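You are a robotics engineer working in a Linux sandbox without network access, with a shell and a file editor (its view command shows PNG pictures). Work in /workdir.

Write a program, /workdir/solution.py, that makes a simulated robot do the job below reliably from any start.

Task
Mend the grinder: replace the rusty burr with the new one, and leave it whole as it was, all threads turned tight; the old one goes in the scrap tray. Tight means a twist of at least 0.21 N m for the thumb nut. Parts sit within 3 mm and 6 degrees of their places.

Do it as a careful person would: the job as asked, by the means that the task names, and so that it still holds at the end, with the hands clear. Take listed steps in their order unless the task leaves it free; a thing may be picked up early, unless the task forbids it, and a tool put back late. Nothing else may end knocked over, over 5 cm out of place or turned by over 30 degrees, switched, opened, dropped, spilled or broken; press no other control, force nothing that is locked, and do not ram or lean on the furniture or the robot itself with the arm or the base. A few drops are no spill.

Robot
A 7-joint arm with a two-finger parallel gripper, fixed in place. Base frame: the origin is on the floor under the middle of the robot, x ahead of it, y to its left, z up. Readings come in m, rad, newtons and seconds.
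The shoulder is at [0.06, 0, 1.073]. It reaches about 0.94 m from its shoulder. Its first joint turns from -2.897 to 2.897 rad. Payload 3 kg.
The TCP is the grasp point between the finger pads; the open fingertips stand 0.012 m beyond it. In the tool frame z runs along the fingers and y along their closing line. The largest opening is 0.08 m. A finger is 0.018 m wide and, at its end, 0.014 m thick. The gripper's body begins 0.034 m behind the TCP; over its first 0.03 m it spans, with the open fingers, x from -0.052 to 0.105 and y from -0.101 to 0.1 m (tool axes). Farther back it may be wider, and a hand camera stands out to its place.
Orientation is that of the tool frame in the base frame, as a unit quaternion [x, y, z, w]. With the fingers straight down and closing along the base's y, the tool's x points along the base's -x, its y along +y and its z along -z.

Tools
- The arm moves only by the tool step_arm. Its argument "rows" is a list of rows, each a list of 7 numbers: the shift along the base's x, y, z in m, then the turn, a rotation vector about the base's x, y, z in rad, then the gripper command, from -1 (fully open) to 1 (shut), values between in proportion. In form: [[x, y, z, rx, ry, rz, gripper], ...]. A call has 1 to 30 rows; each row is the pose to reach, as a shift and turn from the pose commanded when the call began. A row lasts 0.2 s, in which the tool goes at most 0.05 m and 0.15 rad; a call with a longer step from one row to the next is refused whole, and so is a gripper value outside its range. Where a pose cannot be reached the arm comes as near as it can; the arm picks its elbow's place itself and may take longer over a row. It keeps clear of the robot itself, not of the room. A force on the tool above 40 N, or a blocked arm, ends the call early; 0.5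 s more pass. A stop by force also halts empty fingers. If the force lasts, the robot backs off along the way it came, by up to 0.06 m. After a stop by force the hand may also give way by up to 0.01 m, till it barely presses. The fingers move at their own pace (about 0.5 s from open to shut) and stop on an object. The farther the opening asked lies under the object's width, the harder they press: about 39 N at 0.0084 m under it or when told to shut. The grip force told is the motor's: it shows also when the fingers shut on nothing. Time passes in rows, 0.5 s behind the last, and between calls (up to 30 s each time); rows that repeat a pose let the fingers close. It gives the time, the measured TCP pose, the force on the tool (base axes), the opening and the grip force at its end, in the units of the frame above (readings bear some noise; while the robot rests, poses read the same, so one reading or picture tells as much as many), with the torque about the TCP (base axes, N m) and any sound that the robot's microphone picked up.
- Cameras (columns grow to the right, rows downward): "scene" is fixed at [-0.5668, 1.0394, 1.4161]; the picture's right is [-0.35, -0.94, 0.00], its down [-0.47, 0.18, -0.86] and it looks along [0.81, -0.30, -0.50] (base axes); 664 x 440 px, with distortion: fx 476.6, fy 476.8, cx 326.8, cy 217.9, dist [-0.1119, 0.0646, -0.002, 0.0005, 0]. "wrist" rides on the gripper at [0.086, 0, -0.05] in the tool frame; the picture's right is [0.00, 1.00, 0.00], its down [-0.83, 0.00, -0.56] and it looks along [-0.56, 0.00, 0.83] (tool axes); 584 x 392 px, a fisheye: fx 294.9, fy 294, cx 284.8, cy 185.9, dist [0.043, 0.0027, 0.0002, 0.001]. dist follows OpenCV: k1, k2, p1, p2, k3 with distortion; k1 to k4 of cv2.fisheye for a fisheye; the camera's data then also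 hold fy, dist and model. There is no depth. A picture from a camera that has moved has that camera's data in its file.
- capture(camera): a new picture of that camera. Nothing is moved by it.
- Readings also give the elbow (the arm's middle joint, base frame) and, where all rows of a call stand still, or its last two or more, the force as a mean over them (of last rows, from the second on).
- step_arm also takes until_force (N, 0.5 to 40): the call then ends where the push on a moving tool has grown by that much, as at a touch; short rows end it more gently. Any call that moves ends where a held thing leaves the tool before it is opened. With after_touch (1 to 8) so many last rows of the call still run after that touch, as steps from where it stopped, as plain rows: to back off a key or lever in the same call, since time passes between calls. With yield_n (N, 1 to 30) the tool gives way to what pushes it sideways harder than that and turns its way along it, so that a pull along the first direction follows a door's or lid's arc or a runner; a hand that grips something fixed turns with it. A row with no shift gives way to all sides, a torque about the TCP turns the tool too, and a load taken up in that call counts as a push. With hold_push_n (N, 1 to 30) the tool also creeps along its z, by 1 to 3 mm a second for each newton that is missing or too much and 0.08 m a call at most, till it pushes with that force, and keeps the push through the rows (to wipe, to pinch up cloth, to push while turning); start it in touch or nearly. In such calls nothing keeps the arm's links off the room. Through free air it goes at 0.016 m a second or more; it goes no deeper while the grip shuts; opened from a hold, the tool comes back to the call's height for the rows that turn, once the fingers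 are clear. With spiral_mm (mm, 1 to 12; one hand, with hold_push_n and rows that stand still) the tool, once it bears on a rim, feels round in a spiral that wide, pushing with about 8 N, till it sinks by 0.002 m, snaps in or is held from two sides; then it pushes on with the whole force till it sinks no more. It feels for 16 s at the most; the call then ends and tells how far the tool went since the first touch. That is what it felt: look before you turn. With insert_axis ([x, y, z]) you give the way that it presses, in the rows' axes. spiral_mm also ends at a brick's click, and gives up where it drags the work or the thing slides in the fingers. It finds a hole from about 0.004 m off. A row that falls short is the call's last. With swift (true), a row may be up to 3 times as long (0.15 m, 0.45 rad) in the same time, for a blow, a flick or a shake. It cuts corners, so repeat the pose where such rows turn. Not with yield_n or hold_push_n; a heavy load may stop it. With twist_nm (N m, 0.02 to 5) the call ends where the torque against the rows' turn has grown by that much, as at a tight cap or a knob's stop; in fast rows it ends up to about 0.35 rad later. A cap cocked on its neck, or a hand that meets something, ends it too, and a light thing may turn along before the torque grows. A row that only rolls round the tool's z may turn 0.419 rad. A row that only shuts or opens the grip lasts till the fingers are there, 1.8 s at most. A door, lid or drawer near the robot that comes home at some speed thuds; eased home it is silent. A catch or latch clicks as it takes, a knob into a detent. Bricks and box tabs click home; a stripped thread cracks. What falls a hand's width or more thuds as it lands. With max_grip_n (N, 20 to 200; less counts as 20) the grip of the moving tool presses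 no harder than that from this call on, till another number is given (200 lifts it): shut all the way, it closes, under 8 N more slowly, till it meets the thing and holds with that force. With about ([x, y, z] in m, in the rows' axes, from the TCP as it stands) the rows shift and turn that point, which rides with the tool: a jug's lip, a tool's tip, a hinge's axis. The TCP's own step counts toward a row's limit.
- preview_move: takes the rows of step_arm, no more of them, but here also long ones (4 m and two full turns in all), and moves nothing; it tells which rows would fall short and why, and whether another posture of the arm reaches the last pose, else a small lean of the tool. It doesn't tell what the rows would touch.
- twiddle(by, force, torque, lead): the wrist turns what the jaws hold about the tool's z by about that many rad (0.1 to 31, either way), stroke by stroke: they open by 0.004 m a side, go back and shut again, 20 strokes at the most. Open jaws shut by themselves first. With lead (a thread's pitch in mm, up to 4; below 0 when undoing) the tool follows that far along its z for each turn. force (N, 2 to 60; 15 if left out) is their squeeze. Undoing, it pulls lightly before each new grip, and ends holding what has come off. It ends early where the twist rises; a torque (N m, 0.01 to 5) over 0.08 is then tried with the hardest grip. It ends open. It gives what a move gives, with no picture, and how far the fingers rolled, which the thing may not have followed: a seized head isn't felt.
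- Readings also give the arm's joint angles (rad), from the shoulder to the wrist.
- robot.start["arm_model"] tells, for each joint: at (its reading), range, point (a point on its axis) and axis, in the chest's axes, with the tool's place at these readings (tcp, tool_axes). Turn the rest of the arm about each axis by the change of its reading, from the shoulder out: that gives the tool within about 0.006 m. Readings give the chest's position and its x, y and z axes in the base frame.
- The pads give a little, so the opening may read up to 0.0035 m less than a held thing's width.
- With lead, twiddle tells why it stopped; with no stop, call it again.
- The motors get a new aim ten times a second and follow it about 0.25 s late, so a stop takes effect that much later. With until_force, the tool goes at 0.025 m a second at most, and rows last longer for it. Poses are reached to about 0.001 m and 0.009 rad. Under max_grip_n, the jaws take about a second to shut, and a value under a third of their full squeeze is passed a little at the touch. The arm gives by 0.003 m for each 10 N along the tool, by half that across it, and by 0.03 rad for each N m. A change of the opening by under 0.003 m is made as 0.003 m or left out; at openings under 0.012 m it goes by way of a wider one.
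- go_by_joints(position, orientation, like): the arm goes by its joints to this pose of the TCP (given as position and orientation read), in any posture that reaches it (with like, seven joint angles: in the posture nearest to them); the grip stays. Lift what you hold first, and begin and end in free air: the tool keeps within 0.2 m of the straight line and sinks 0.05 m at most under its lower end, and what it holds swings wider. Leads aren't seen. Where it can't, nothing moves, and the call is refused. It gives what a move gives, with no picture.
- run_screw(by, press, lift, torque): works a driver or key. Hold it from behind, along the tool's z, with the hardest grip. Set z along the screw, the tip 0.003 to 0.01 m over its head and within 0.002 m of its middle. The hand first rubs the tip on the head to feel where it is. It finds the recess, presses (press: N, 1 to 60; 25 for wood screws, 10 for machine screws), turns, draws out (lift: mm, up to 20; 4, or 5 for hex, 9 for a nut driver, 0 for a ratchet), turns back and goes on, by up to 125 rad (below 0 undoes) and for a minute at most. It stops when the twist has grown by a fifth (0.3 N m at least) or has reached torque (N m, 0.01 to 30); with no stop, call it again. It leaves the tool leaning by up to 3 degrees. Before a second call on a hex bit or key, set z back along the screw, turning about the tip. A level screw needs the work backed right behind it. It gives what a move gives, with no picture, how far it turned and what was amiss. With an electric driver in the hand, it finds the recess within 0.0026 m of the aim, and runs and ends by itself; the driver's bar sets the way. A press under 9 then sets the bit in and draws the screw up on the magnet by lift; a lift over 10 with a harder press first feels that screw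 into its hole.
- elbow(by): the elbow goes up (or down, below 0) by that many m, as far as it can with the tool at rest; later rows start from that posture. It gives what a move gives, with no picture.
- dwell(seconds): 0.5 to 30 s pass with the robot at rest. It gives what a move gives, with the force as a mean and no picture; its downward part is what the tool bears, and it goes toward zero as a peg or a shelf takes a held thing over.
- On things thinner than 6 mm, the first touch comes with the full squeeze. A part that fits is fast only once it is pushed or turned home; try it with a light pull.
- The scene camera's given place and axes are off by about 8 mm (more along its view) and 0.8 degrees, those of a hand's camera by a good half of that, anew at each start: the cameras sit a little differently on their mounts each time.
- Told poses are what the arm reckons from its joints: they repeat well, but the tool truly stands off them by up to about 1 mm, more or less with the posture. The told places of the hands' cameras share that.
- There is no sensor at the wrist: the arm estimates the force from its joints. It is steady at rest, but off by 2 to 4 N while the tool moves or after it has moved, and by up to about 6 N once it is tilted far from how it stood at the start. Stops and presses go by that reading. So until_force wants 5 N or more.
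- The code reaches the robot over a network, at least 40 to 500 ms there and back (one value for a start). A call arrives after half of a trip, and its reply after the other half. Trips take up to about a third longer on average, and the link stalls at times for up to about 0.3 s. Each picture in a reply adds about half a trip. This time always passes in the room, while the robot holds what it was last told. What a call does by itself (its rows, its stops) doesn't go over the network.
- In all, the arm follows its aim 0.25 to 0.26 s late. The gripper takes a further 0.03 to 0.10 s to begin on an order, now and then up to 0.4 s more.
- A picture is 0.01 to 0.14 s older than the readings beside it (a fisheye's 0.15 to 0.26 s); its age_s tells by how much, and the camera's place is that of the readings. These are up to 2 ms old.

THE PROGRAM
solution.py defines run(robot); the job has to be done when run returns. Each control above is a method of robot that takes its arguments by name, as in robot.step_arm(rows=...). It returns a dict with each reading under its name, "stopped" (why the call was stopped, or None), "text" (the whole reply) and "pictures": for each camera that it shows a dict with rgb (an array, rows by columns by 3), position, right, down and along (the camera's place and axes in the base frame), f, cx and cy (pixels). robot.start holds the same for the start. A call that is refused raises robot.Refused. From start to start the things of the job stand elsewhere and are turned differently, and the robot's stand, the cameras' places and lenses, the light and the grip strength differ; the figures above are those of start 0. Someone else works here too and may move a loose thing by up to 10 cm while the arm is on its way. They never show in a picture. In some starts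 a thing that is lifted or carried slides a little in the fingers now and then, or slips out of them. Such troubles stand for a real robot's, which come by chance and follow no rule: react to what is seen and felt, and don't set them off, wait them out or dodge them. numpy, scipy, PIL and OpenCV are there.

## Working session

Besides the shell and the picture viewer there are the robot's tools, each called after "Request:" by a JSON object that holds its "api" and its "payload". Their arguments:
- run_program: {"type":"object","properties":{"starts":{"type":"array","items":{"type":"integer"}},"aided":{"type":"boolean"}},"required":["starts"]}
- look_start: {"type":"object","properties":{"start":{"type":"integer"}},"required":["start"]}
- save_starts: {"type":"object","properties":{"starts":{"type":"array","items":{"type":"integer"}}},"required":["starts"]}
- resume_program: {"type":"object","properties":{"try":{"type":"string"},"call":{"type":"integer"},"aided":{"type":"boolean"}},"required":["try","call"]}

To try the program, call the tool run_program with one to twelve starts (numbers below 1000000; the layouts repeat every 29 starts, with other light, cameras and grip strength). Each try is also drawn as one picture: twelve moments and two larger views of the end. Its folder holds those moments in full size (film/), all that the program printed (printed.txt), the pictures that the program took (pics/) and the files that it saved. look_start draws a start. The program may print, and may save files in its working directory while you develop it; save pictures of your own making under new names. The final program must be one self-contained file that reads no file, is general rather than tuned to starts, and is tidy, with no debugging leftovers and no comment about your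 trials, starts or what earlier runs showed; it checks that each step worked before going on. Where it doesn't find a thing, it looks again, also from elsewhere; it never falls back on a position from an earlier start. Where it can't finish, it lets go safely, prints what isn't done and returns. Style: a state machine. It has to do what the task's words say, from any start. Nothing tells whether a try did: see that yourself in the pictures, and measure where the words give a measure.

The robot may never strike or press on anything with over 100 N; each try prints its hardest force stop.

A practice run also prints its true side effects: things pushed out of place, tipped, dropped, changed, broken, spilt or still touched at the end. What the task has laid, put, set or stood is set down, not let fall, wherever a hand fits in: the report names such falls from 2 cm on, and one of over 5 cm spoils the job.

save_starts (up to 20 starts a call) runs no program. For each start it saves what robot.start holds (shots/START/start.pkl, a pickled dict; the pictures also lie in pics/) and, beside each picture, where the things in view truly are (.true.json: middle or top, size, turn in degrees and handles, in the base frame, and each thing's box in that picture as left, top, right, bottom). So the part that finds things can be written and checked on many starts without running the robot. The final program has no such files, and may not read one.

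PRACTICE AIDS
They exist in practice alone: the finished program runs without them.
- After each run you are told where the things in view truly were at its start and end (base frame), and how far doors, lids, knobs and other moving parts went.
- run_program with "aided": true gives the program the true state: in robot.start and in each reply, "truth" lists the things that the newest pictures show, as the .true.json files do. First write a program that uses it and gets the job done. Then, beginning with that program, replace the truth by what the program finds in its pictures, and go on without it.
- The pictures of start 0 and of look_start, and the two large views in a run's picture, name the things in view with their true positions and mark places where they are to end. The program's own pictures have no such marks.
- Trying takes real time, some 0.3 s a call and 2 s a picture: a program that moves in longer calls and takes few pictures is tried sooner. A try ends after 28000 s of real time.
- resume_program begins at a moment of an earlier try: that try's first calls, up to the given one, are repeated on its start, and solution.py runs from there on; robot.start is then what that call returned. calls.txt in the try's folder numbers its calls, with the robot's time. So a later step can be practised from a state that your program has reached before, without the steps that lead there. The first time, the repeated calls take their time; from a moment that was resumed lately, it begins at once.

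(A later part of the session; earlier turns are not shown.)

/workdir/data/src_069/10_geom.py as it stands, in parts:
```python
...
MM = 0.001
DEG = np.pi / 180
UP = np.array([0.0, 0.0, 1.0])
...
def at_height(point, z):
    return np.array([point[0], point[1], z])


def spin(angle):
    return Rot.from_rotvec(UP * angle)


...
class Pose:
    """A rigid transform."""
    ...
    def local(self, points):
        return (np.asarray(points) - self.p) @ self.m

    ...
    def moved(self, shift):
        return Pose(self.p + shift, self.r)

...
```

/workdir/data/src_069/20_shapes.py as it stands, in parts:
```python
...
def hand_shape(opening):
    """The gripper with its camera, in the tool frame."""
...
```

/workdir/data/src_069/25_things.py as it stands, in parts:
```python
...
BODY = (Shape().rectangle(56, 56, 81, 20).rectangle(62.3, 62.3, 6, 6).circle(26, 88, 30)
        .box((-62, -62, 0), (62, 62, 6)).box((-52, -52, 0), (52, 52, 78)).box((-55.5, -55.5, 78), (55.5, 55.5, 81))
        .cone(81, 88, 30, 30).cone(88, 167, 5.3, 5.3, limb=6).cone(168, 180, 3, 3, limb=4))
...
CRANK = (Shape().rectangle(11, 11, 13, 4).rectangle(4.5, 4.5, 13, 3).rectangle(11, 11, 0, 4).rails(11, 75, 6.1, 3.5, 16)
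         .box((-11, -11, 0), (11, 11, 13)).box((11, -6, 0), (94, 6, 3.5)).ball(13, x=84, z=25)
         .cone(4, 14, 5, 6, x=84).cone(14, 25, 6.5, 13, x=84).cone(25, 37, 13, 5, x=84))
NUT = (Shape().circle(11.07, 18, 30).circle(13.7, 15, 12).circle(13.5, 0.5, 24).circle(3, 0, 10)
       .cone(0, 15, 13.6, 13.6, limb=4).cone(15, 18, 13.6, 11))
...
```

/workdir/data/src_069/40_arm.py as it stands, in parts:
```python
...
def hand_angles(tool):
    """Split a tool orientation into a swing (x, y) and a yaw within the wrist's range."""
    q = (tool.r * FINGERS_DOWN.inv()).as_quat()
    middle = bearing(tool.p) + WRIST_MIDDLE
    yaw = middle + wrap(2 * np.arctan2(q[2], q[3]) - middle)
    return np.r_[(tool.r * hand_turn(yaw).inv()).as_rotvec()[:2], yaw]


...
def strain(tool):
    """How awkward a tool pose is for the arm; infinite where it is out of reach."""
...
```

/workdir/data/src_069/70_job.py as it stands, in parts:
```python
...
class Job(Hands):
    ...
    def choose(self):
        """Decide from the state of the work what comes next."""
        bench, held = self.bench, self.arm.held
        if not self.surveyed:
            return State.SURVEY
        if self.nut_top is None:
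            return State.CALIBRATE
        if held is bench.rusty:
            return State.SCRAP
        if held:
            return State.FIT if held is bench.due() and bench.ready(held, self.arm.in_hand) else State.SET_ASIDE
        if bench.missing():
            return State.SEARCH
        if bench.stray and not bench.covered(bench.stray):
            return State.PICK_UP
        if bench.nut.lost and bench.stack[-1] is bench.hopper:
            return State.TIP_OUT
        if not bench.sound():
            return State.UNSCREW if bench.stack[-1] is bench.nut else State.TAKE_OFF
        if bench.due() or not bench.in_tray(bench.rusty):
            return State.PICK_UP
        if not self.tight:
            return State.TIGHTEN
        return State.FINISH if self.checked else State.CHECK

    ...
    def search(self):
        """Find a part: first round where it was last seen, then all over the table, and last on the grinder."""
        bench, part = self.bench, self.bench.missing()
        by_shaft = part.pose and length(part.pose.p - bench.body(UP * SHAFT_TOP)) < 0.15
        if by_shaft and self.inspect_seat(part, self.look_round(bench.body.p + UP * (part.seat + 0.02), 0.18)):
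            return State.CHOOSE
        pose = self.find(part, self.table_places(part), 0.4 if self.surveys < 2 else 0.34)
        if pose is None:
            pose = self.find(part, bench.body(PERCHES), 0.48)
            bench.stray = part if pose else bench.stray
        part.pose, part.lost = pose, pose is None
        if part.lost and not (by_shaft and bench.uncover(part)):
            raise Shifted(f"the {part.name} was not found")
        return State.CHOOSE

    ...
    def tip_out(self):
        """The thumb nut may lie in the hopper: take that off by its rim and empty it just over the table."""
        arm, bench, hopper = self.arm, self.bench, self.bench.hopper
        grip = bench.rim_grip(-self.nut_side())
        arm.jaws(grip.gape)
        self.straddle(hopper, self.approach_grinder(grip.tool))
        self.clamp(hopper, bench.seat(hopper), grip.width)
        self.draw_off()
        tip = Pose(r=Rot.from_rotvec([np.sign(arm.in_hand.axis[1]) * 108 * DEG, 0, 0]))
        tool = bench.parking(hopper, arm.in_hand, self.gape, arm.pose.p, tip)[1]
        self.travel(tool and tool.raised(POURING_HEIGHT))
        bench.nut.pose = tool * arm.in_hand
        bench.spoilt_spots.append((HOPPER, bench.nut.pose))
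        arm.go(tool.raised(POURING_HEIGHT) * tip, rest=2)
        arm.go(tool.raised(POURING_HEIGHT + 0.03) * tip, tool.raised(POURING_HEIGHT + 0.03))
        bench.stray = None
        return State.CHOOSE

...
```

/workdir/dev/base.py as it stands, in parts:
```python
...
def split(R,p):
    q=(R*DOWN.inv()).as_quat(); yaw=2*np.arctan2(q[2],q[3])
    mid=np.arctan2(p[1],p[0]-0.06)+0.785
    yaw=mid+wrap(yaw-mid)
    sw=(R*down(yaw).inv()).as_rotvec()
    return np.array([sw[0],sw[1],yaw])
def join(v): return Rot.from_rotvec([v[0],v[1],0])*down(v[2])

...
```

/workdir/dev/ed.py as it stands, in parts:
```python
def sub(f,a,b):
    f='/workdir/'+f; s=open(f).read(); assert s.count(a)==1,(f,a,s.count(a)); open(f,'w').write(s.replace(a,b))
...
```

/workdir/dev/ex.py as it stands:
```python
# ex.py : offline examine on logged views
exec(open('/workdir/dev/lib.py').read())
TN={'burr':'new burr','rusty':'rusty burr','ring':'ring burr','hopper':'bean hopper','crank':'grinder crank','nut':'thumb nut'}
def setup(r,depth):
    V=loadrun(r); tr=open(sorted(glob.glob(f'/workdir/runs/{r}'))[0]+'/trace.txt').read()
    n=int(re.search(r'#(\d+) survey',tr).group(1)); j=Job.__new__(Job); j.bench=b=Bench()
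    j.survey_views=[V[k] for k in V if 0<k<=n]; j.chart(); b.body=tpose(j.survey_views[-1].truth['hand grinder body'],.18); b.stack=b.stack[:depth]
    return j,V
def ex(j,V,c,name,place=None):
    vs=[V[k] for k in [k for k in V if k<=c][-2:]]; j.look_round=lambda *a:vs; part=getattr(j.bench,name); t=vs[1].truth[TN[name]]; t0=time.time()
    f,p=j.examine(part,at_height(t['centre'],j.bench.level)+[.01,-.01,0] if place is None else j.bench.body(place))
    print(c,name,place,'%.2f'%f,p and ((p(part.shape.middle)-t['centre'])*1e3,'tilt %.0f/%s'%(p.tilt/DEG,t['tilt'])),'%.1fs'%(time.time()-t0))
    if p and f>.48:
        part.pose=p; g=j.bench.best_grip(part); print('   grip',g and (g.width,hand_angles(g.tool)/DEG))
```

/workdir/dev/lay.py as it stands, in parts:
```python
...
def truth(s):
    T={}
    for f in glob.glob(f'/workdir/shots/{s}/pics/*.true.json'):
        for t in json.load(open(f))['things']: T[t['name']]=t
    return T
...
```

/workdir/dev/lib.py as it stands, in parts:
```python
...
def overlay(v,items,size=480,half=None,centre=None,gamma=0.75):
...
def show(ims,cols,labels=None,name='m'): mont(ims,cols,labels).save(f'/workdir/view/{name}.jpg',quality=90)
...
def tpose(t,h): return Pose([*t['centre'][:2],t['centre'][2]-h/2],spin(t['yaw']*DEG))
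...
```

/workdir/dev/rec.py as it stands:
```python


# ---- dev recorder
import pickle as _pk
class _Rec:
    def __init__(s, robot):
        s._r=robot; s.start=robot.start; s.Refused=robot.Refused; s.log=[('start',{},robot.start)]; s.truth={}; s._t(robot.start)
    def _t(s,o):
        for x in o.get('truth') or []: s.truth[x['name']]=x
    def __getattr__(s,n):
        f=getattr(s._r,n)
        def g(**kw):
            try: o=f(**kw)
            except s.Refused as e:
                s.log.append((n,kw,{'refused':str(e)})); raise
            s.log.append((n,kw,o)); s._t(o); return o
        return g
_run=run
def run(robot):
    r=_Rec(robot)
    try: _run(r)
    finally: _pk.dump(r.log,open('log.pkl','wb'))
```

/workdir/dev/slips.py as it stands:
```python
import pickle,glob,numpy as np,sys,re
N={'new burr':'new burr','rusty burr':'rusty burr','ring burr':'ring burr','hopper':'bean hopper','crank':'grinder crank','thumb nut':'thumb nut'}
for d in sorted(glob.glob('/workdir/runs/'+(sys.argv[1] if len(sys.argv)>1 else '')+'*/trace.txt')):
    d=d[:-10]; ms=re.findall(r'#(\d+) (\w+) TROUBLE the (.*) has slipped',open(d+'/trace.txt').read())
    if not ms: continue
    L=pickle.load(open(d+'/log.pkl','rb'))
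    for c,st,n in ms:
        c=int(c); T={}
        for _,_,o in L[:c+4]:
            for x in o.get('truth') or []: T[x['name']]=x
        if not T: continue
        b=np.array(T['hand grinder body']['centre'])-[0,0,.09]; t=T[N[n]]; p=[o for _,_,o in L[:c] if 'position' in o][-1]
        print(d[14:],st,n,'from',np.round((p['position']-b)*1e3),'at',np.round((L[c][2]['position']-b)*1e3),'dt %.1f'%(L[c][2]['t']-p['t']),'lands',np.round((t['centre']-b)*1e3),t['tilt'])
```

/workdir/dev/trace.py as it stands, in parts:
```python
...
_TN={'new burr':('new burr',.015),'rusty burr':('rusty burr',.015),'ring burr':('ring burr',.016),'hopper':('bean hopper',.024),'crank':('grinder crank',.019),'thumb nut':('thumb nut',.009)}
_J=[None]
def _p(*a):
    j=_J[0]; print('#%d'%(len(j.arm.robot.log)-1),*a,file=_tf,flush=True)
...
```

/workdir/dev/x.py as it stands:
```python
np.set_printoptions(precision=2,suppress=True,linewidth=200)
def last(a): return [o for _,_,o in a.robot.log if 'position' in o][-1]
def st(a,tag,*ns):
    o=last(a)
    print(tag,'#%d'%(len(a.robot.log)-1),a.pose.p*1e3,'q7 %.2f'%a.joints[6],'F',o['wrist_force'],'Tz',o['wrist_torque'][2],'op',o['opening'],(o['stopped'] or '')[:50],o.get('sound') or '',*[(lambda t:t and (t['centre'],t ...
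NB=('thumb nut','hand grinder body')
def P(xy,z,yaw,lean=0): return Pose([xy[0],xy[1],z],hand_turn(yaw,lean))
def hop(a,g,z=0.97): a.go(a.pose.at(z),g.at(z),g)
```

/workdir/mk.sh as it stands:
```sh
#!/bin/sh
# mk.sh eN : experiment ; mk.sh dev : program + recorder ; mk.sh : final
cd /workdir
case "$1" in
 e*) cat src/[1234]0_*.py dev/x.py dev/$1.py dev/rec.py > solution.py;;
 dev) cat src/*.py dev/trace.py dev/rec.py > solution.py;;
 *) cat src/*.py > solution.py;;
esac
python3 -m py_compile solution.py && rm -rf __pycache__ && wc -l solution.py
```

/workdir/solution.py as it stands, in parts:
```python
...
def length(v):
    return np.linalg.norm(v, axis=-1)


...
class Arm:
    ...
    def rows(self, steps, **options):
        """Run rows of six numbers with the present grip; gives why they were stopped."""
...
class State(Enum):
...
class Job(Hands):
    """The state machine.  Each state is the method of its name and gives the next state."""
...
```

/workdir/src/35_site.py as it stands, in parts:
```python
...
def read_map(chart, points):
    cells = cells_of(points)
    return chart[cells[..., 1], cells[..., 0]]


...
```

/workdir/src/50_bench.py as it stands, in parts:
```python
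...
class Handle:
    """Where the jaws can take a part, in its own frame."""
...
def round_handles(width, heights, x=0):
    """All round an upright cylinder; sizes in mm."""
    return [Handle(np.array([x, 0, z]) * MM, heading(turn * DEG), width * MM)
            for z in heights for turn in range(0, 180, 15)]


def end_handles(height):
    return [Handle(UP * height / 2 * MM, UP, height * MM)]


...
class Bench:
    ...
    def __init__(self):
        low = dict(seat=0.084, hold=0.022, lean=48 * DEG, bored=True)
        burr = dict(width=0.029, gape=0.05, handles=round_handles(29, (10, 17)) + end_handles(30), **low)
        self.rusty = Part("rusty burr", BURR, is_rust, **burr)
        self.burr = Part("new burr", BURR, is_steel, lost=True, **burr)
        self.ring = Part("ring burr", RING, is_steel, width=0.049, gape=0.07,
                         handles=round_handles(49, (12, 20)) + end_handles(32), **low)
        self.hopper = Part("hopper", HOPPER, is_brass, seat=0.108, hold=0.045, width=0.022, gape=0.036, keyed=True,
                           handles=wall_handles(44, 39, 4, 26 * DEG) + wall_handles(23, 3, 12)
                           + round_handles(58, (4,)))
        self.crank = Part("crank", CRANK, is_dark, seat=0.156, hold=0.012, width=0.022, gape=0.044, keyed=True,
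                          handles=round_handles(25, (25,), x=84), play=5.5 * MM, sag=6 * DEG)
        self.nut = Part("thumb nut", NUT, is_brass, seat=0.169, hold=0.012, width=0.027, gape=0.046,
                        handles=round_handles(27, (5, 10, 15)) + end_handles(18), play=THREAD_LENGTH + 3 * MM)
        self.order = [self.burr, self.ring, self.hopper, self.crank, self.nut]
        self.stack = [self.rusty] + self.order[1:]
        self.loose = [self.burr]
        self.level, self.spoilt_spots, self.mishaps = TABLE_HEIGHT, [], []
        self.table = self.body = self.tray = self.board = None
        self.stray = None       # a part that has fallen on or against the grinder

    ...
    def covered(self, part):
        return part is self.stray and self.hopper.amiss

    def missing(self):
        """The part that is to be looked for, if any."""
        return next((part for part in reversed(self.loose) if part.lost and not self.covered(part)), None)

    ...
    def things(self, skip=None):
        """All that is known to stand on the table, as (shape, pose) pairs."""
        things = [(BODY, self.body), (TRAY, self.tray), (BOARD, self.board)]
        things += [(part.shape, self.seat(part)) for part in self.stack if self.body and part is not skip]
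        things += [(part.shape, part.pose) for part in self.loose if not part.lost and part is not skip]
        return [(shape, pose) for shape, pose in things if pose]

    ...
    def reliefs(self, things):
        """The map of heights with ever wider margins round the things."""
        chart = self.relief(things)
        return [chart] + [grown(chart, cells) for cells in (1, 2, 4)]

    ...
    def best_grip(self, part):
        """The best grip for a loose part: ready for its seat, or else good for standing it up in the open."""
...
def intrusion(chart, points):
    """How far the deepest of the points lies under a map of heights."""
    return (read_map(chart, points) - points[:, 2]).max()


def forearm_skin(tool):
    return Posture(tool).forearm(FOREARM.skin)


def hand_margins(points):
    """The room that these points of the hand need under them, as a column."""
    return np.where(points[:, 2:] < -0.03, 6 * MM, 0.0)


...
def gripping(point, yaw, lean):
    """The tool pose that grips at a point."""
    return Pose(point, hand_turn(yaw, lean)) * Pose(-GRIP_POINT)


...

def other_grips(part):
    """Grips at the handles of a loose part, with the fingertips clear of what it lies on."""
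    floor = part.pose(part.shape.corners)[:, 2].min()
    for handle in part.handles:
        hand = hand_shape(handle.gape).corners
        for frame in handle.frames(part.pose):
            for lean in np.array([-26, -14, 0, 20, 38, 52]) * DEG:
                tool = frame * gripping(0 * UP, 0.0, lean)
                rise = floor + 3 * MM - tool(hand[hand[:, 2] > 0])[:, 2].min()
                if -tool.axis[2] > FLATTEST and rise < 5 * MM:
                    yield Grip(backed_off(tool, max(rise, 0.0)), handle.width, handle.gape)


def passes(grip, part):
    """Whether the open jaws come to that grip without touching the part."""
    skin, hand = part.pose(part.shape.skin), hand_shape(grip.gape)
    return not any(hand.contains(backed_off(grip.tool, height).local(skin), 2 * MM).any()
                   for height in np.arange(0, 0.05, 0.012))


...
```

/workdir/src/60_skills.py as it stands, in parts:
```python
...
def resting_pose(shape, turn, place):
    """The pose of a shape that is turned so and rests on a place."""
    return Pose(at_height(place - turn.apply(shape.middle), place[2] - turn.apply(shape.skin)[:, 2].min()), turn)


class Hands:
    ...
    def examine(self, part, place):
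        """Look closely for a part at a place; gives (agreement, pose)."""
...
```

```bash
cd /workdir && cp -r src data/src_071; python3 dev/slips.py | cut -c1-150; head -c 900 dev/put.py; echo; head -c 500 dev/mc.py; cat runs/064_start12[0127]/printed.txt | grep slipped | sort | uniq -c
```

```text
024_start17 take_off rusty burr from [ -0.   1. 107.] at [  0.   1. 137.] dt 1.8 lands [ 0.  1. 99.] 0
024_start29 take_off ring burr from [ -0.  -1. 106.] at [  1.   0. 165.] dt 3.0 lands [ -1.   1. 100.] 0
031_start10 take_off hopper from [ -1.   1. 156.] at [ -1.   0. 220.] dt 3.0 lands [  0.   0. 132.] 0
032_start62 fit crank from [  43. -136.   12.] at [  43. -136.   54.] dt 1.2 lands [  43. -179.   19.] 0
035_start75 set_aside hopper from [  1.   0. 240.] at [-101.   40.  190.] dt 4.1 lands [-104.    6.   36.] 67
035_start79 take_off rusty burr from [ -2.   0. 107.] at [ -2.  -0. 163.] dt 2.6 lands [-1.  0. 99.] 0
035_start81 take_off hopper from [ -1.   1. 155.] at [ -0.   1. 179.] dt 1.7 lands [  0.   0. 132.] 0
036_start81 fit hopper from [-46. 165.  49.] at [-44. 157. 110.] dt 2.1 lands [-47. 160.  24.] 0
038_start81 fit thumb nut from [-146.  -15.   15.] at [-122.  -13.  153.] dt 3.4 lands [-109.  -31.    9.] 0
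042_start93 set_aside ring burr from [-192.  -92.  353.] at [-194.  -91.  237.] dt 3.4 lands [-171. -185.   16.] 180
068_start120 fit ring burr from [-118. -137.   24.] at [-101. -116.  122.] dt 3.0 lands [-121. -152.   16.] 0
068_start144 take_off rusty burr from [ -2.   0. 108.] at [ -2.   0. 173.] dt 3.2 lands [ 0.  1. 99.] 0
069_start146 fit new burr from [ 104. -144.   32.] at [  80. -112.   82.] dt 2.7 lands [ 96. -70.  13.] 107
070_start150 take_off rusty burr from [  0.   3. 107.] at [  1.   4. 161.] dt 2.7 lands [-1.  0. 99.] 0
070_start152 set_aside hopper from [  0.   1. 240.] at [-18.  83. 213.] dt 3.2 lands [ -5. 234.  24.] 180


# ---- dev: set a part down on an awkward place of the grinder, and forget where
_rng=np.random.default_rng()
_aside,_scrap=Job.set_aside,Job.scrap
def _awkward(s):
    arm,b=s.arm,s.bench; part=arm.held
    if part.name not in _PUT: return (_scrap if part is b.rusty else _aside)(s)
    lo,hi=_PUT.pop(part.name); d=_rng.uniform(lo,hi)*1e-3
    a=azimuth(-arm.pose.axis)+_rng.uniform(-.8,.8) if part.lean else b.body.yaw+_rng.choice([-1,1])*_rng.uniform(.8,2.4)
    z=arm.pose.p[2]; arm.aim(arm.pose.moved(d*heading(a))); arm.lower(b.level+.02); s.let_go(); arm.lift(z+.02)
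    _p('PUT',part.name,d,a/DEG,arm.robot.truth.get(_TN[part.name][0])['centre'])
    return State.CHOOSE
Job.set_aside=Job.scrap=_awkward
_tight=Job.tighten
Job.tighten=lambda s: State.FINISH

exec(open('/workdir/dev/lib.py').read())
def bench_of(run):
    V=loadrun(run); T=open(f'/workdir/runs/{run}/trace.txt').read(); n=int(re.search(r'#(\d+) survey',T).group(1)); vs=[V[k] for k in V if 0<k<=n]
    b=Bench(); b.table=Table(vs,.72); t=vs[-1].truth; b.body=tpose(t['hand grinder body'],.18); b.tray=tpose(t['scrap tray'],.028); b.board=tpose(t['grinder parts board'],.02); return b
if __name__=='__main__':
  rng=np.random.default_rng(1); R={}
  for run in sys.argv[1:]:
    b=bench_of(run      1 fit: the crank has slipped out of the fingers
      1 fit: the hopper has slipped out of the fingers
      4 fit: the new burr has slipped out of the fingers
      1 set_aside: the hopper has slipped out of the fingers
      2 set_aside: the thumb nut has slipped out of the fingers
      2 take_off: the hopper has slipped out of the fingers
      1 take_off: the ring burr has slipped out of the fingers
      1 take_off: the rusty burr has slipped out of the fingers
```

```bash
cd /workdir && diff -rq src data/src_071; cat > dev/drop.py <<'E'


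# ---- dev: let carried parts fall at random moments (practice of the recovery only)
_left=[4]; _rng=[None]
def _step(s,**kw):
    f=_Rec.__getattr__(s,'step_arm'); j=_J[0]; rows=kw['rows']
    if _rng[0] is None: _rng[0]=np.random.default_rng(int(abs(sum(s.start['joint angles']))*1e3+s.start['pictures']['wrist']['f']*1e3))
    r=_rng[0]
    if j and j.arm.held and _left[0] and len(rows)>6 and length(np.array(rows[-1][:3]))>.06 and 'until_force' not in kw and r.random()<.17:
        _left[0]-=1; k=int(r.integers(1,len(rows)-3)); g=max(1-(j.arm.opening+.008)/.04,-1)
        f(rows=rows[:k]+[x[:6]+[g] for x in rows[k:k+2]])
        o=f(rows=[[0]*6+[rows[0][6]]]*2); t=s.truth.get(_TN[j.arm.held.name][0])
        _p('DROP',j.arm.held.name,'at',(o['position']-j.bench.body.p)*1e3,'lands',t and ((t['centre']-j.bench.body.p)*1e3,t['tilt']))
        return o
    return f(**kw)
_Rec.step_arm=_step
Job.tighten=lambda s: State.FINISH
Job.MOST_TROUBLES=12
_print=print
def print(*a,**k):
    if k or str(a[0]).startswith(('not done','the grinder is')): _print(*a,**k)
E
sed -i 's|^ dev) \(.*\)$| dev) \1\n drop) cat src/*.py dev/trace.py dev/rec.py dev/drop.py > solution.py;;|' mk.sh; ./mk.sh drop; df -h /workdir | tail -1
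```

```text
2121 solution.py
/dev/vda        252G   12G   70G  15% /
```

Request:
{"api": "run_program", "payload": {"starts": [158,159,160,161,162,163,164,165,166,167,168,169], "aided": true}}

```text
start 158: the program ran to its end; ended at 1388 s after 666 calls; force stops 0; side effects: none; picture: runs/072_start158/film.png
truly, at the start (base frame, m): hand grinder body middle [0.538, 0.625, 0.81], turned -62.0 degrees; new burr middle [0.502, 0.287, 0.735], turned -125.0 degrees; ring burr middle [0.538, 0.625, 0.82], turned -62.0 degrees; bean hopper middle [0.538, 0.625, 0.852], turned -62.0 degrees; grinder crank middle [0.558, 0.587, 0.895], turned -62.0 degrees; thumb nut middle [0.538, 0.625, 0.898], turned -62.0 degrees; mill scrap top [0.344, 0.759, 0.724], turned -75.0 degrees
truly, at the end (base frame, m): hand grinder body middle [0.538, 0.625, 0.81], turned -62.0 degrees; ring burr middle [0.537, 0.625, 0.82], turned -47.0 degrees; bean hopper middle [0.537, 0.624, 0.852], turned -63.0 degrees; grinder crank middle [0.559, 0.585, 0.893], turned -62.0 degrees; thumb nut middle [0.538, 0.625, 0.904], turned -97.0 degrees; rusty burr middle [0.344, 0.734, 0.737], turned 177.0 degrees; mill scrap top [0.345, 0.76, 0.724], turned -74.0 degrees
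the grinder is mended, and the rusty burr is in the scrap tray

start 159: the program ran to its end; ended at 873 s after 445 calls; force stops 0; side effects: none; picture: runs/072_start159/film.png
truly, at the start (base frame, m): hand grinder body middle [0.368, 0.635, 0.81], turned -85.0 degrees; new burr middle [0.23, 0.508, 0.735], turned -67.0 degrees; ring burr middle [0.368, 0.635, 0.82], turned -85.0 degrees; bean hopper middle [0.368, 0.635, 0.852], turned -85.0 degrees; grinder crank middle [0.372, 0.593, 0.895], turned -85.0 degrees; thumb nut middle [0.368, 0.635, 0.898], turned -85.0 degrees; rusty burr middle [0.368, 0.635, 0.819], turned -85.0 degrees; mill scrap top [0.19, 0.795, 0.724], turned -51.0 degrees; grinder parts board middle [0.627, 0.399, 0.73], turned -74.0 degrees
truly, at the end (base frame, m): hand grinder body middle [0.368, 0.636, 0.81], turned -85.0 degrees; ring burr middle [0.369, 0.636, 0.82], turned -55.0 degrees; bean hopper middle [0.369, 0.636, 0.852], turned -84.0 degrees; grinder crank middle [0.372, 0.592, 0.892], turned -85.0 degrees; thumb nut middle [0.368, 0.636, 0.904], turned -21.0 degrees; rusty burr middle [0.185, 0.789, 0.739], turned -14.0 degrees; mill scrap top [0.19, 0.795, 0.724], turned -51.0 degrees
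the grinder is mended, and the rusty burr is in the scrap tray

start 160: the program ran to its end; ended at 974 s after 446 calls; force stops 0; side effects: none; picture: runs/072_start160/film.png
truly, at the start (base frame, m): hand grinder body middle [0.252, 0.517, 0.81], turned -5.0 degrees; new burr middle [0.622, 0.336, 0.743], turned -62.0 degrees; ring burr middle [0.252, 0.517, 0.82], turned -5.0 degrees; bean hopper middle [0.252, 0.517, 0.852], turned -5.0 degrees; grinder crank middle [0.294, 0.513, 0.895], turned -5.0 degrees; thumb nut middle [0.252, 0.517, 0.898], turned -5.0 degrees; mill scrap top [0.252, 0.781, 0.724], turned -55.0 degrees
truly, at the end (base frame, m): hand grinder body middle [0.252, 0.516, 0.81], turned -5.0 degrees; new burr middle [0.252, 0.517, 0.819], turned -128.0 degrees; ring burr middle [0.251, 0.517, 0.82], turned -111.0 degrees; bean hopper middle [0.251, 0.517, 0.852], turned -6.0 degrees; grinder crank middle [0.296, 0.513, 0.893], turned -5.0 degrees; thumb nut middle [0.252, 0.516, 0.904], turned 133.0 degrees; rusty burr middle [0.24, 0.777, 0.739], turned 130.0 degrees; mill scrap top [0.252, 0.781, 0.724], turned -55.0 degrees
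the grinder is mended, and the rusty burr is in the scrap tray

start 161: the program ran to its end; ended at 1048 s after 518 calls; force stops 0; side effects: none; picture: runs/072_start161/film.png
truly, at the start (base frame, m): hand grinder body middle [0.548, 0.005, 0.81], turned -98.0 degrees; new burr middle [0.571, -0.215, 0.743], turned -34.0 degrees; ring burr middle [0.548, 0.005, 0.82], turned -98.0 degrees; bean hopper middle [0.548, 0.005, 0.852], turned -98.0 degrees; grinder crank middle [0.542, -0.038, 0.895], turned -98.0 degrees; thumb nut middle [0.548, 0.005, 0.898], turned -98.0 degrees; rusty burr middle [0.548, 0.005, 0.819], turned -98.0 degrees; mill scrap top [0.625, 0.244, 0.724], turned -112.0 degrees; scrap tray middle [0.625, 0.244, 0.734], turned -112.0 degrees
truly, at the end (base frame, m): hand grinder body middle [0.548, 0.005, 0.81], turned -98.0 degrees; new burr middle [0.549, 0.005, 0.819], turned 107.0 degrees; ring burr middle [0.55, 0.005, 0.82], turned -67.0 degrees; bean hopper middle [0.549, 0.005, 0.852], turned -98.0 degrees; grinder crank middle [0.542, -0.039, 0.892], turned -97.0 degrees; thumb nut middle [0.548, 0.005, 0.904], turned -142.0 degrees; rusty burr middle [0.625, 0.244, 0.739], turned -121.0 degrees; mill scrap top [0.625, 0.244, 0.724], turned -112.0 degrees
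the grinder is mended, and the rusty burr is in the scrap tray

start 162: the program ran to its end; ended at 1966 s after 717 calls; force stops 0; side effects: mill ring on the floor; mill cone old was dropped, not set down; picture: runs/072_start162/film.png
truly, at the start (base frame, m): hand grinder body middle [0.305, 0.615, 0.81], turned -31.0 degrees; new burr middle [0.521, 0.561, 0.743], turned -139.0 degrees; ring burr middle [0.305, 0.615, 0.82], turned -31.0 degrees; bean hopper middle [0.305, 0.615, 0.852], turned -31.0 degrees; grinder crank middle [0.342, 0.593, 0.895], turned -31.0 degrees; thumb nut middle [0.305, 0.615, 0.898], turned -31.0 degrees; rusty burr middle [0.305, 0.615, 0.819], turned -31.0 degrees; mill scrap top [0.224, 0.783, 0.724], turned -54.0 degrees
truly, at the end (base frame, m): hand grinder body middle [0.305, 0.615, 0.81], turned -31.0 degrees; new burr middle [0.521, 0.561, 0.743], turned -139.0 degrees; ring burr middle [-0.713, 0.6, 0.025], turned 153.0 degrees; bean hopper middle [0.189, 0.638, 0.744], turned 7.0 degrees; grinder crank middle [0.26, 0.438, 0.739], turned -90.0 degrees; thumb nut middle [0.139, 0.621, 0.729], turned 90.0 degrees; rusty burr middle [0.189, 0.614, 0.758], turned 171.0 degrees; mill scrap top [0.224, 0.783, 0.724], turned -54.0 degrees
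not done: fit the new burr, fit the ring burr, fit the hopper, fit the crank, fit the thumb nut, put the rusty burr in the scrap tray, tighten the thumb nut

start 163: the program ran to its end; ended at 3243 s after 1134 calls; force stops 0; side effects: none; picture: runs/072_start163/film.png
truly, at the start (base frame, m): hand grinder body middle [0.347, 0.56, 0.81], turned -77.0 degrees; new burr middle [0.339, 0.393, 0.735], turned 114.0 degrees; ring burr middle [0.347, 0.56, 0.82], turned -77.0 degrees; bean hopper middle [0.347, 0.56, 0.852], turned -77.0 degrees; grinder crank middle [0.357, 0.518, 0.895], turned -77.0 degrees; thumb nut middle [0.347, 0.56, 0.898], turned -77.0 degrees; mill scrap top [0.186, 0.724, 0.724], turned -82.0 degrees
truly, at the end (base frame, m): hand grinder body middle [0.347, 0.56, 0.81], turned -77.0 degrees; new burr middle [0.347, 0.56, 0.819], turned -78.0 degrees; ring burr middle [0.346, 0.56, 0.82], turned -76.0 degrees; bean hopper middle [0.346, 0.56, 0.852], turned 103.0 degrees; grinder crank middle [0.315, 0.46, 0.769], turned -61.0 degrees; thumb nut middle [0.199, 0.561, 0.729], turned -80.0 degrees; rusty burr middle [0.182, 0.723, 0.739], turned -22.0 degrees; mill scrap top [0.186, 0.724, 0.724], turned -82.0 degrees
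not done: fit the hopper, fit the crank, fit the thumb nut, tighten the thumb nut

start 164: the program ran to its end; ended at 813 s after 412 calls; force stops 0; side effects: none; picture: runs/072_start164/film.png
truly, at the start (base frame, m): hand grinder body middle [0.364, 0.54, 0.81], turned -70.0 degrees; new burr middle [0.379, 0.378, 0.735], turned 104.0 degrees; ring burr middle [0.364, 0.54, 0.82], turned -70.0 degrees; bean hopper middle [0.364, 0.54, 0.852], turned -70.0 degrees; grinder crank middle [0.379, 0.499, 0.895], turned -70.0 degrees; thumb nut middle [0.364, 0.54, 0.898], turned -70.0 degrees; mill scrap top [0.214, 0.652, 0.724], turned -61.0 degrees; scrap tray middle [0.214, 0.652, 0.734], turned -61.0 degrees
truly, at the end (base frame, m): hand grinder body middle [0.363, 0.54, 0.81], turned -68.0 degrees; new burr middle [0.362, 0.54, 0.819], turned -135.0 degrees; ring burr middle [0.362, 0.54, 0.82], turned -84.0 degrees; bean hopper middle [0.363, 0.539, 0.852], turned -68.0 degrees; grinder crank middle [0.38, 0.498, 0.893], turned -68.0 degrees; thumb nut middle [0.363, 0.54, 0.904], turned 32.0 degrees; rusty burr middle [0.179, 0.654, 0.739], turned 146.0 degrees; mill scrap top [0.211, 0.652, 0.724], turned -61.0 degrees
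the grinder is mended, and the rusty burr is in the scrap tray

start 165: the program ran to its end; ended at 961 s after 406 calls; force stops 0; side effects: none; picture: runs/072_start165/film.png
truly, at the start (base frame, m): hand grinder body middle [0.408, 0.603, 0.81], turned -23.0 degrees; new burr middle [0.593, 0.339, 0.743], turned -83.0 degrees; ring burr middle [0.408, 0.603, 0.82], turned -23.0 degrees; bean hopper middle [0.408, 0.603, 0.852], turned -23.0 degrees; grinder crank middle [0.448, 0.587, 0.895], turned -23.0 degrees; thumb nut middle [0.408, 0.603, 0.898], turned -23.0 degrees; mill scrap top [0.255, 0.817, 0.724], turned -26.0 degrees
truly, at the end (base frame, m): hand grinder body middle [0.408, 0.603, 0.81], turned -22.0 degrees; ring burr middle [0.409, 0.603, 0.82], turned 9.0 degrees; bean hopper middle [0.409, 0.603, 0.852], turned -23.0 degrees; grinder crank middle [0.449, 0.587, 0.893], turned -22.0 degrees; thumb nut middle [0.408, 0.603, 0.904], turned -62.0 degrees; rusty burr middle [0.25, 0.808, 0.739], turned 48.0 degrees; mill scrap top [0.255, 0.817, 0.724], turned -26.0 degrees
the grinder is mended, and the rusty burr is in the scrap tray

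start 166: the program ran to its end; ended at 800 s after 360 calls; force stops 0; side effects: none; picture: runs/072_start166/film.png
truly, at the start (base frame, m): hand grinder body middle [0.502, 0.586, 0.81], turned 24.0 degrees; new burr middle [0.575, 0.484, 0.735], turned -76.0 degrees; ring burr middle [0.502, 0.586, 0.82], turned 24.0 degrees; bean hopper middle [0.502, 0.586, 0.852], turned 24.0 degrees; grinder crank middle [0.541, 0.603, 0.895], turned 24.0 degrees; thumb nut middle [0.502, 0.586, 0.898], turned 24.0 degrees; rusty burr middle [0.502, 0.586, 0.819], turned 24.0 degrees; mill scrap top [0.325, 0.663, 0.724], turned -69.0 degrees; scrap tray middle [0.325, 0.663, 0.734], turned -69.0 degrees
truly, at the end (base frame, m): hand grinder body middle [0.501, 0.586, 0.81], turned 24.0 degrees; new burr middle [0.501, 0.586, 0.819], turned 123.0 degrees; ring burr middle [0.502, 0.587, 0.82], turned 23.0 degrees; bean hopper middle [0.501, 0.587, 0.852], turned 23.0 degrees; grinder crank middle [0.542, 0.604, 0.893], turned 24.0 degrees; thumb nut middle [0.501, 0.586, 0.904], turned 112.0 degrees; rusty burr middle [0.321, 0.654, 0.739], turned 47.0 degrees; mill scrap top [0.325, 0.663, 0.724], turned -69.0 degrees
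the grinder is mended, and the rusty burr is in the scrap tray

start 167: the program ran to its end; ended at 892 s after 419 calls; force stops 0; side effects: none; picture: runs/072_start167/film.png
truly, at the start (base frame, m): hand grinder body middle [0.317, 0.541, 0.81], turned -7.0 degrees; new burr middle [0.373, 0.418, 0.735], turned 76.0 degrees; ring burr middle [0.317, 0.541, 0.82], turned -7.0 degrees; bean hopper middle [0.317, 0.541, 0.852], turned -7.0 degrees; grinder crank middle [0.359, 0.536, 0.895], turned -7.0 degrees; thumb nut middle [0.317, 0.541, 0.898], turned -7.0 degrees; mill scrap top [0.16, 0.728, 0.724], turned -31.0 degrees
truly, at the end (base frame, m): hand grinder body middle [0.317, 0.542, 0.81], turned -7.0 degrees; new burr middle [0.317, 0.542, 0.819], turned -159.0 degrees; ring burr middle [0.318, 0.541, 0.82], turned -7.0 degrees; bean hopper middle [0.317, 0.542, 0.852], turned -7.0 degrees; grinder crank middle [0.361, 0.536, 0.893], turned -7.0 degrees; thumb nut middle [0.317, 0.542, 0.904], turned -143.0 degrees; rusty burr middle [0.157, 0.725, 0.739], turned 115.0 degrees; mill scrap top [0.16, 0.728, 0.724], turned -31.0 degrees
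the grinder is mended, and the rusty burr is in the scrap tray

start 168: the program ran to its end; ended at 2586 s after 1313 calls; force stops 2, the hardest at 40 N; side effects: none; picture: runs/072_start168/film.png
truly, at the start (base frame, m): hand grinder body middle [0.245, 0.576, 0.81], turned -77.0 degrees; new burr middle [0.478, 0.514, 0.743], turned -9.0 degrees; ring burr middle [0.245, 0.576, 0.82], turned -77.0 degrees; bean hopper middle [0.245, 0.576, 0.852], turned -77.0 degrees; grinder crank middle [0.255, 0.534, 0.895], turned -77.0 degrees; thumb nut middle [0.245, 0.576, 0.898], turned -77.0 degrees; rusty burr middle [0.245, 0.576, 0.819], turned -77.0 degrees; mill scrap top [0.064, 0.71, 0.724], turned -68.0 degrees
truly, at the end (base frame, m): hand grinder body middle [0.244, 0.576, 0.81], turned -76.0 degrees; new burr middle [0.244, 0.576, 0.819], turned 139.0 degrees; ring burr middle [0.244, 0.575, 0.82], turned -75.0 degrees; bean hopper middle [0.244, 0.576, 0.852], turned 108.0 degrees; grinder crank middle [0.255, 0.533, 0.893], turned -76.0 degrees; thumb nut middle [0.164, 0.566, 0.729], turned -43.0 degrees; rusty burr middle [0.062, 0.711, 0.739], turned -14.0 degrees; mill scrap top [0.064, 0.71, 0.724], turned -68.0 degrees
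not done: fit the hopper, fit the thumb nut, tighten the thumb nut

start 169: the program ran to its end; ended at 593 s after 318 calls; force stops 0; side effects: none; picture: runs/072_start169/film.png
truly, at the start (base frame, m): hand grinder body middle [0.428, 0.625, 0.81], turned -47.0 degrees; new burr middle [0.516, 0.352, 0.743], turned 168.0 degrees; ring burr middle [0.428, 0.625, 0.82], turned -47.0 degrees; bean hopper middle [0.428, 0.625, 0.852], turned -47.0 degrees; grinder crank middle [0.458, 0.594, 0.895], turned -47.0 degrees; thumb nut middle [0.428, 0.625, 0.898], turned -47.0 degrees; rusty burr middle [0.428, 0.625, 0.819], turned -47.0 degrees; mill scrap top [0.189, 0.74, 0.724], turned -80.0 degrees
truly, at the end (base frame, m): hand grinder body middle [0.428, 0.625, 0.81], turned -47.0 degrees; new burr middle [0.427, 0.626, 0.819], turned -117.0 degrees; ring burr middle [0.427, 0.625, 0.82], turned -122.0 degrees; bean hopper middle [0.427, 0.626, 0.852], turned -47.0 degrees; grinder crank middle [0.459, 0.594, 0.892], turned -47.0 degrees; thumb nut middle [0.428, 0.625, 0.904], turned -129.0 degrees; rusty burr middle [0.186, 0.74, 0.739], turned 11.0 degrees; mill scrap top [0.189, 0.74, 0.724], turned -80.0 degrees
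the grinder is mended, and the rusty burr is in the scrap tray
```

```bash
cd /workdir; grep -c DROP runs/072_*/trace.txt | sed 's/runs.072_start//;s/.trace.txt//' | tr '\n' ' '; echo; for s in 162 163 168; do echo == $s; grep "DROP\|TROUBLE" runs/072_start$s/trace.txt | grep -v "#[0-9]* [a-z_]* TROUBLE.*slipped" | sed 's/array//' | tr -s ' ' | cut -c1-120 | head -14; done
```

```text
158:4 159:4 160:2 161:4 162:3 163:2 164:4 165:1 166:1 167:1 168:4 169:0 
== 162
#173 DROP hopper at [-119.7 38. 160.6] lands (([-114.9, 15.9, 24.4]), 0)
#202 DROP ring burr at [-91.4 -30.4 176.6] lands (([-676.7, -191.6, -694.6]), 90)
#288 search TROUBLE the ring burr was not found 0.48
#335 scrap TROUBLE there is no room for the hand 0.80
#338 DROP rusty burr at [-69.4 -19.1 288.6] lands (([-116.6, -1.1, 38.4]), 122)
#398 pick_up TROUBLE the rusty burr is not where it was 0.36
#443 pick_up TROUBLE the rusty burr is not where it was 0.38
#492 pick_up TROUBLE the rusty burr is not where it was 0.30
#540 pick_up TROUBLE the rusty burr is not where it was 0.17
#582 pick_up TROUBLE the rusty burr is not where it was 0.30
#625 pick_up TROUBLE the rusty burr is not where it was 0.31
#669 pick_up TROUBLE the rusty burr is not where it was 0.35
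#714 pick_up TROUBLE the rusty burr is not where it was 0.19
== 163
#157 DROP crank at [-49.9 -79.1 179.8] lands (([-37.7, -98.9, 49.5]), 96)
#216 DROP hopper at [-17.6 106.8 168.3] lands (([-52.6, 186.4, 36.5]), 67)
#373 pick_up TROUBLE there is no room to grip the crank 0.80
#453 pick_up TROUBLE there is no room to grip the crank 0.45
#534 pick_up TROUBLE there is no room to grip the crank 0.48
#620 pick_up TROUBLE the jaws did not close on the crank 0.42
#652 pick_up TROUBLE there is no room to grip the crank 0.47
#730 pick_up TROUBLE there is no room to grip the crank 0.48
#807 pick_up TROUBLE there is no room to grip the crank 0.49
#893 pick_up TROUBLE there is no room to grip the crank 0.49
#976 pick_up TROUBLE there is no room to grip the crank 0.46
#1052 pick_up TROUBLE there is no room to grip the crank 0.44
#1131 pick_up TROUBLE there is no room to grip the crank 0.47
== 168
#158 DROP crank at [ 55. -137.5 43.2] lands (([ 53.4, -166.3, 18.4]), 0)
#276 DROP hopper at [ 72.2 57.4 206.2] lands (([86.7, 69.3, 23.4]), 0)
#365 DROP thumb nut at [-140.9 -15.9 113.5] lands (([-145.9, -16.4, 8.4]), 0)
#383 DROP thumb nut at [-60.5 -6.5 206.3] lands (([-80.9, -10.4, 8.4]), 0)
#408 pick_up TROUBLE there is no room to grip the thumb nut 0.68
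#536 pick_up TROUBLE the crank is not where it was 0.06
#601 pick_up TROUBLE there is no room to grip the thumb nut 0.65
#733 pick_up TROUBLE there is no room to grip the thumb nut 0.76
#886 search TROUBLE the thumb nut was not found 0.48
#960 pick_up TROUBLE there is no room to grip the thumb nut 0.62
#1097 pick_up TROUBLE there is no room to grip the thumb nut 0.74
#1243 search TROUBLE the thumb nut was not found 0.48
#1311 pick_up TROUBLE there is no room to grip the thumb nut 0.67
```

```bash
cd /workdir && grep "examine crank\|examine thumb\|examine ring\|examine rusty" runs/072_start16[238]/trace.txt | sed 's/runs.072_start//;s/.trace.txt//' | tr -s ' ' | awk '{n=substr($1,1,3); if(c[n]++<9) print}' | cut -c1-110; cat >> dev/ex.py <<'E'
HT={'burr':.03,'rusty':.03,'ring':.032,'hopper':.048,'crank':.038,'nut':.018}
def world(r,c):
    """Job with the true, upright-taken state at the last picture before call c."""
    j,V=setup(r,0); b=j.bench; T=V[[k for k in V if k<=c][-1]].truth; b.body=tpose(T['hand grinder body'],.18); b.loose=[]
    for n in HT:
        p=getattr(b,n); p.lost=False; t=T.get(TN[n])
        if t is None: continue
        p.pose=tpose(t,HT[n])*Pose([-.043*(n=='crank'),0,0])
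        (b.stack if length((p.pose.p-b.body.p)[:2])<.008 else b.loose).append(p)
    return j,V
E
cat > dev/t18.py <<'E'
exec(open('/workdir/dev/ex.py').read())
ims=[]
j,V=world('072_start168',408); b=j.bench; p=b.nut
print(b.body.local(p.pose.p)*1e3,[x.name for x in b.stack],b.best_grip(p))
R=b.reliefs(b.things(p)); o=[]
for g in other_grips(p):
    sk=hand_shape(g.gape).skin; h=g.tool(sk)-UP*hand_margins(sk); d=read_map(R[0],h)-h[:,2]
    if strain(g.tool)<9: o.append(((d>0).sum(),'%.0f'%(d.max()*1e3),sk[d.argmax()]*1e3,hand_angles(g.tool)/DEG,'%.1f %.0f'%(strain(g.tool),-1e3*intrusion(R[-1],forearm_skin(g.tool)))))
for x in sorted(o,key=lambda x:x[0])[:5]: print(*x)
k=[k for k in V if k<=408][-1]; ims.append(overlay(V[k],[(NUT,p.pose)],size=400,half=150))
j,V=world('072_start163',373)
c=int(re.findall(r'#(\d+) examine crank',open('runs/072_start163/trace.txt').read())[0])
for k in [k for k in V if k<=c][-2:]: ims.append(overlay(V[k],[(BODY,j.bench.body)],size=400,half=150,centre=V[k].truth['grinder crank']['centre']))
show(ims,3)
E
python3 dev/t18.py
```

```text
162:#217 examine ring burr 0.34 [240.2 560.4 793.9] tilt 135.5 | err [953.2 -39.6 768.9] tilt 90
162:#232 examine ring burr 0.22 [210.3 612.6 826.8] tilt 22.8 | err [923.3 12.6 801.8] tilt 90
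162:#238 examine ring burr 0.20 [166.9 838. 754.4] tilt 54.8 | err [879.9 238. 729.4] tilt 90
162:#245 examine ring burr 0.36 [186.8 741.2 778.2] tilt 67.4 | err [899.8 141.2 753.2] tilt 90
162:#251 examine ring burr 0.36 [294.4 601.6 830.2] tilt 26.5 | err [1007.4 1.6 805.2] tilt 90
162:#258 examine ring burr 0.43 [285.1 661.3 830.4] tilt 108.0 | err [998.1 61.3 805.4] tilt 90
162:#264 examine ring burr 0.33 [312.7 603.1 812.8] tilt 7.3 | err [1025.7 3.1 787.8] tilt 90
162:#270 examine ring burr 0.35 [318.2 607.9 828.5] tilt 30.9 | err [1031.2 7.9 803.5] tilt 90
162:#276 examine ring burr 0.31 [298.5 597.5 842. ] tilt 21.1 | err [1011.5 -2.5 817. ] tilt 90
163:#172 examine crank 0.44 [304.4 485.1 729.8] tilt 151.7 | err [ -4.6 23.1 -39.2] tilt 96 dyaw -29.6
163:#187 examine crank 0.44 [283.4 526.1 774.1] tilt 59.3 | err [-25.6 64.1 5.1] tilt 96 dyaw -174.8
163:#193 examine crank 0.46 [312.5 466.6 765.8] tilt 113.0 | err [ 3.5 4.6 -3.2] tilt 96 dyaw -23.6
163:#203 examine crank 0.26 [177.2 667.4 730.7] tilt 106.5 | err [-131.8 205.4 -38.3] tilt 96 dyaw -122.1
163:#425 examine crank 0.36 [298.4 515.8 753.5] tilt 55.2 | err [-10.6 53.8 -15.5] tilt 96 dyaw -18.5
163:#440 examine crank 0.45 [313.1 467.9 765.3] tilt 112.8 | err [ 4.1 5.9 -3.7] tilt 96 dyaw -27.0
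163:#446 examine crank 0.39 [271.9 546.6 737. ] tilt 91.2 | err [-37.1 84.6 -32. ] tilt 96 dyaw 151.7
163:#453 examine crank 0.25 [196.4 670.9 729.5] tilt 77.8 | err [-112.6 208.9 -39.5] tilt 96 dyaw 54.6
163:#503 examine crank 0.35 [297.1 517.7 755. ] tilt 56.5 | err [-11.9 55.7 -14. ] tilt 96 dyaw -17.3
168:#167 examine crank 0.69 [299.4 409.5 739.6] tilt 0.0 | err [ 0.4 -0.5 0.6] tilt 0 dyaw -0.6
168:#374 examine thumb nut 0.68 [ 99. 560.5 729.6] tilt 0.0 | err [0. 0.5 0.6] tilt 0
168:#408 examine thumb nut 0.68 [164.2 566.4 729.6] tilt 0.0 | err [0.2 0.4 0.6] tilt 0
168:#451 examine crank 0.67 [490.6 470.3 747.6] tilt 0.0 | err [0.6 0.3 0.6] tilt 0 dyaw 0.4
168:#491 examine thumb nut 0.00 none
168:#510 examine thumb nut 0.65 [164.1 566.7 729.6] tilt 0.0 | err [0.1 0.7 0.6] tilt 0
168:#544 examine crank 0.31 [488.6 453.8 747.6] tilt 0.0 | err [-57.4 62.8 0.6] tilt 0 dyaw -178.6
168:#559 examine crank 0.65 [547.1 391. 747.6] tilt 0.0 | err [ 1.1 -0. 0.6] tilt 0 dyaw 0.6
168:#579 examine crank 0.76 [612.2 352.6 747.5] tilt 6.5 | err [ 1.2 -0.4 1.5] tilt 8 dyaw 0.2
[ -9.65 -80.04  -0.  ] ['new burr', 'ring burr', 'hopper', 'crank'] None
5 67 [ 3.33 30.   12.  ] [ 27.56 -44.1  212.  ] 0.8 117
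7 19 [112.  14. -50.] [ 15.2  -49.73 197.  ] 0.7 115
10 62 [ 10.  -37.5  12. ] [  1.81 -51.97 182.  ] 0.5 105
15 73 [-3.33 30.   12.  ] [ 38.03 -35.46 227.  ] 0.9 124
15 67 [  3.33 -37.5   12.  ] [-11.7  -50.67 167.  ] 0.4 98
```

View /workdir/view/m.jpg

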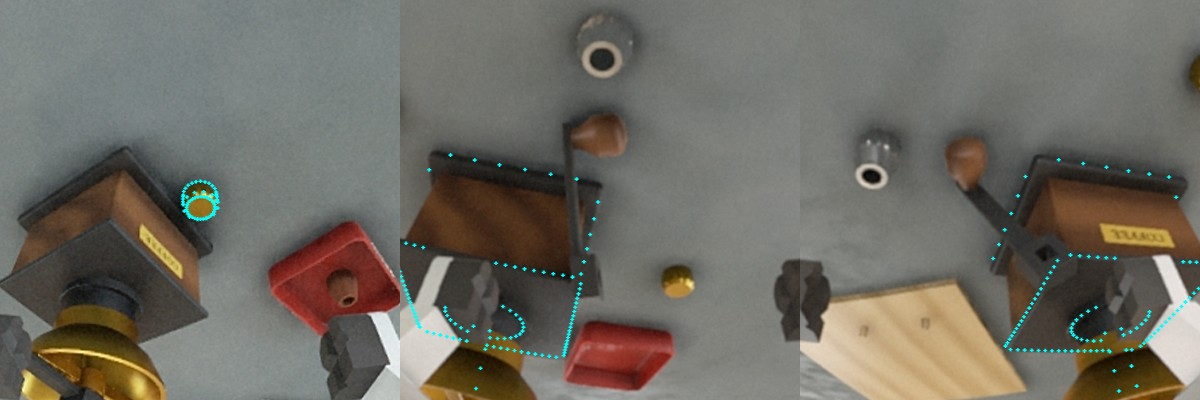

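```bash
cd /workdir && cat > /tmp/e.py <<'E'
import sys; sys.path.insert(0,'/workdir/dev')
from ed import sub
f='src/70_job.py'
sub(f,'''        bench.stray = None
''','')
sub(f,'if bench.nut.lost and bench.stack[-1] is bench.hopper:','if bench.in_hopper(bench.nut) and bench.stack[-1] is bench.hopper:')
sub(f,'0.4 if self.surveys < 2 else 0.34)','0.4 if part.pose or self.surveys < 2 else 0.34)')
f='src/50_bench.py'
sub(f,'''    def missing(self):''','''    def in_hopper(self, part):
        """Whether a part that cannot be got at may lie in the seated hopper."""
        return self.covered(part) and (part.pose is None or part.pose.p[2] > self.level + self.hopper.seat)

    def missing(self):''')
sub(f,'''def end_handles(height):
    return [Handle(UP * height / 2 * MM, UP, height * MM)]''','''def end_handles(height, x=0):
    """From a part's foot to its top."""
    return [Handle(np.array([x, 0, height / 2]) * MM, UP, height * MM)]''')
sub(f,'''handles=round_handles(25, (25,), x=84), play=5.5 * MM, sag=6 * DEG)''','''handles=round_handles(25, (25,), x=84) + end_handles(38, x=84) + end_handles(4, x=45),
                          play=5.5 * MM, sag=6 * DEG)''')
E
python3 /tmp/e.py; rm -rf dev/__pycache__
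cat > dev/t19.py <<'E'
exec(open('/workdir/dev/ex.py').read())
if sys.argv[1]=='new':
    exec(open('/workdir/src/50_bench.py').read().split('def other_grips')[1].join(['def other_grips','']).split('def passes')[0].replace('for lean in np.array([-26, -14, 0, 20, 38, 52]) * DEG:','for lean,back in ((-27,5),(-26,0),(-14,0),(0,0),(20,0),(38,0),(52,0),(57,5)):').replace('gripping(0 * UP, 0.0, lean)','gripping(0*UP,0.0,lean*DEG)*Pose(-UP*back*MM)'))
rng=np.random.default_rng(1); R={}
for r in ('072_start168','072_start163','072_start161','072_start158'):
    j,V=setup(r,0); b=j.bench
    for n in ('nut','burr','ring'):
        p=getattr(b,n)
        for k in range(14):
            turn=Rot.from_euler('ZY',[rng.uniform(0,360),rng.choice([0,90,180])],degrees=True); side=b.body*Pose(r=spin(rng.integers(4)*np.pi/2))
            q=resting_pose(p.shape,turn,np.array([.1,rng.uniform(-.05,.05),0])); q=q.moved([.063+rng.uniform(0,.012)-q(p.shape.skin)[:,0].min(),0,0])
            p.pose=side*q; p.lost=False; b.loose=[p]; R.setdefault(n,[]).append(b.best_grip(p) is not None)
print(sys.argv[1],{n:'%d/%d'%(sum(v),len(v)) for n,v in R.items()})
j,V=world('072_start163',440); b=j.bench; b.crank.lost=True; ex(j,V,440,'crank'); 
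vs=[V[k] for k in [k for k in V if k<=440][-2:]]; f,b.crank.pose=j.examine(b.crank,at_height(np.array(vs[1].truth['grinder crank']['centre']),b.level)); g=b.best_grip(b.crank); print(f,g and (g.width,hand_angles(g.tool)/DEG))
if sys.argv[1]=='new': show([overlay(v,[(CRANK,b.crank.pose)],size=330) for v in vs],2)
E
(timeout 560 python3 dev/t19.py old & timeout 560 python3 dev/t19.py new; wait)
```

```text
old {'nut': '38/56', 'burr': '39/56', 'ring': '47/56'}
440 crank None 0.44 (array([-7.24,  4.72, -5.83]), 'tilt 91/96') 27.2s
0.4332329491294399 (0.025, array([ 25.34, -28.32, 223.09]))
new {'nut': '38/56', 'burr': '41/56', 'ring': '49/56'}
440 crank None 0.44 (array([-7.24,  4.72, -5.83]), 'tilt 91/96') 28.8s
0.4332329491294399 (0.025, array([ 25.34, -28.32, 223.09]))
```

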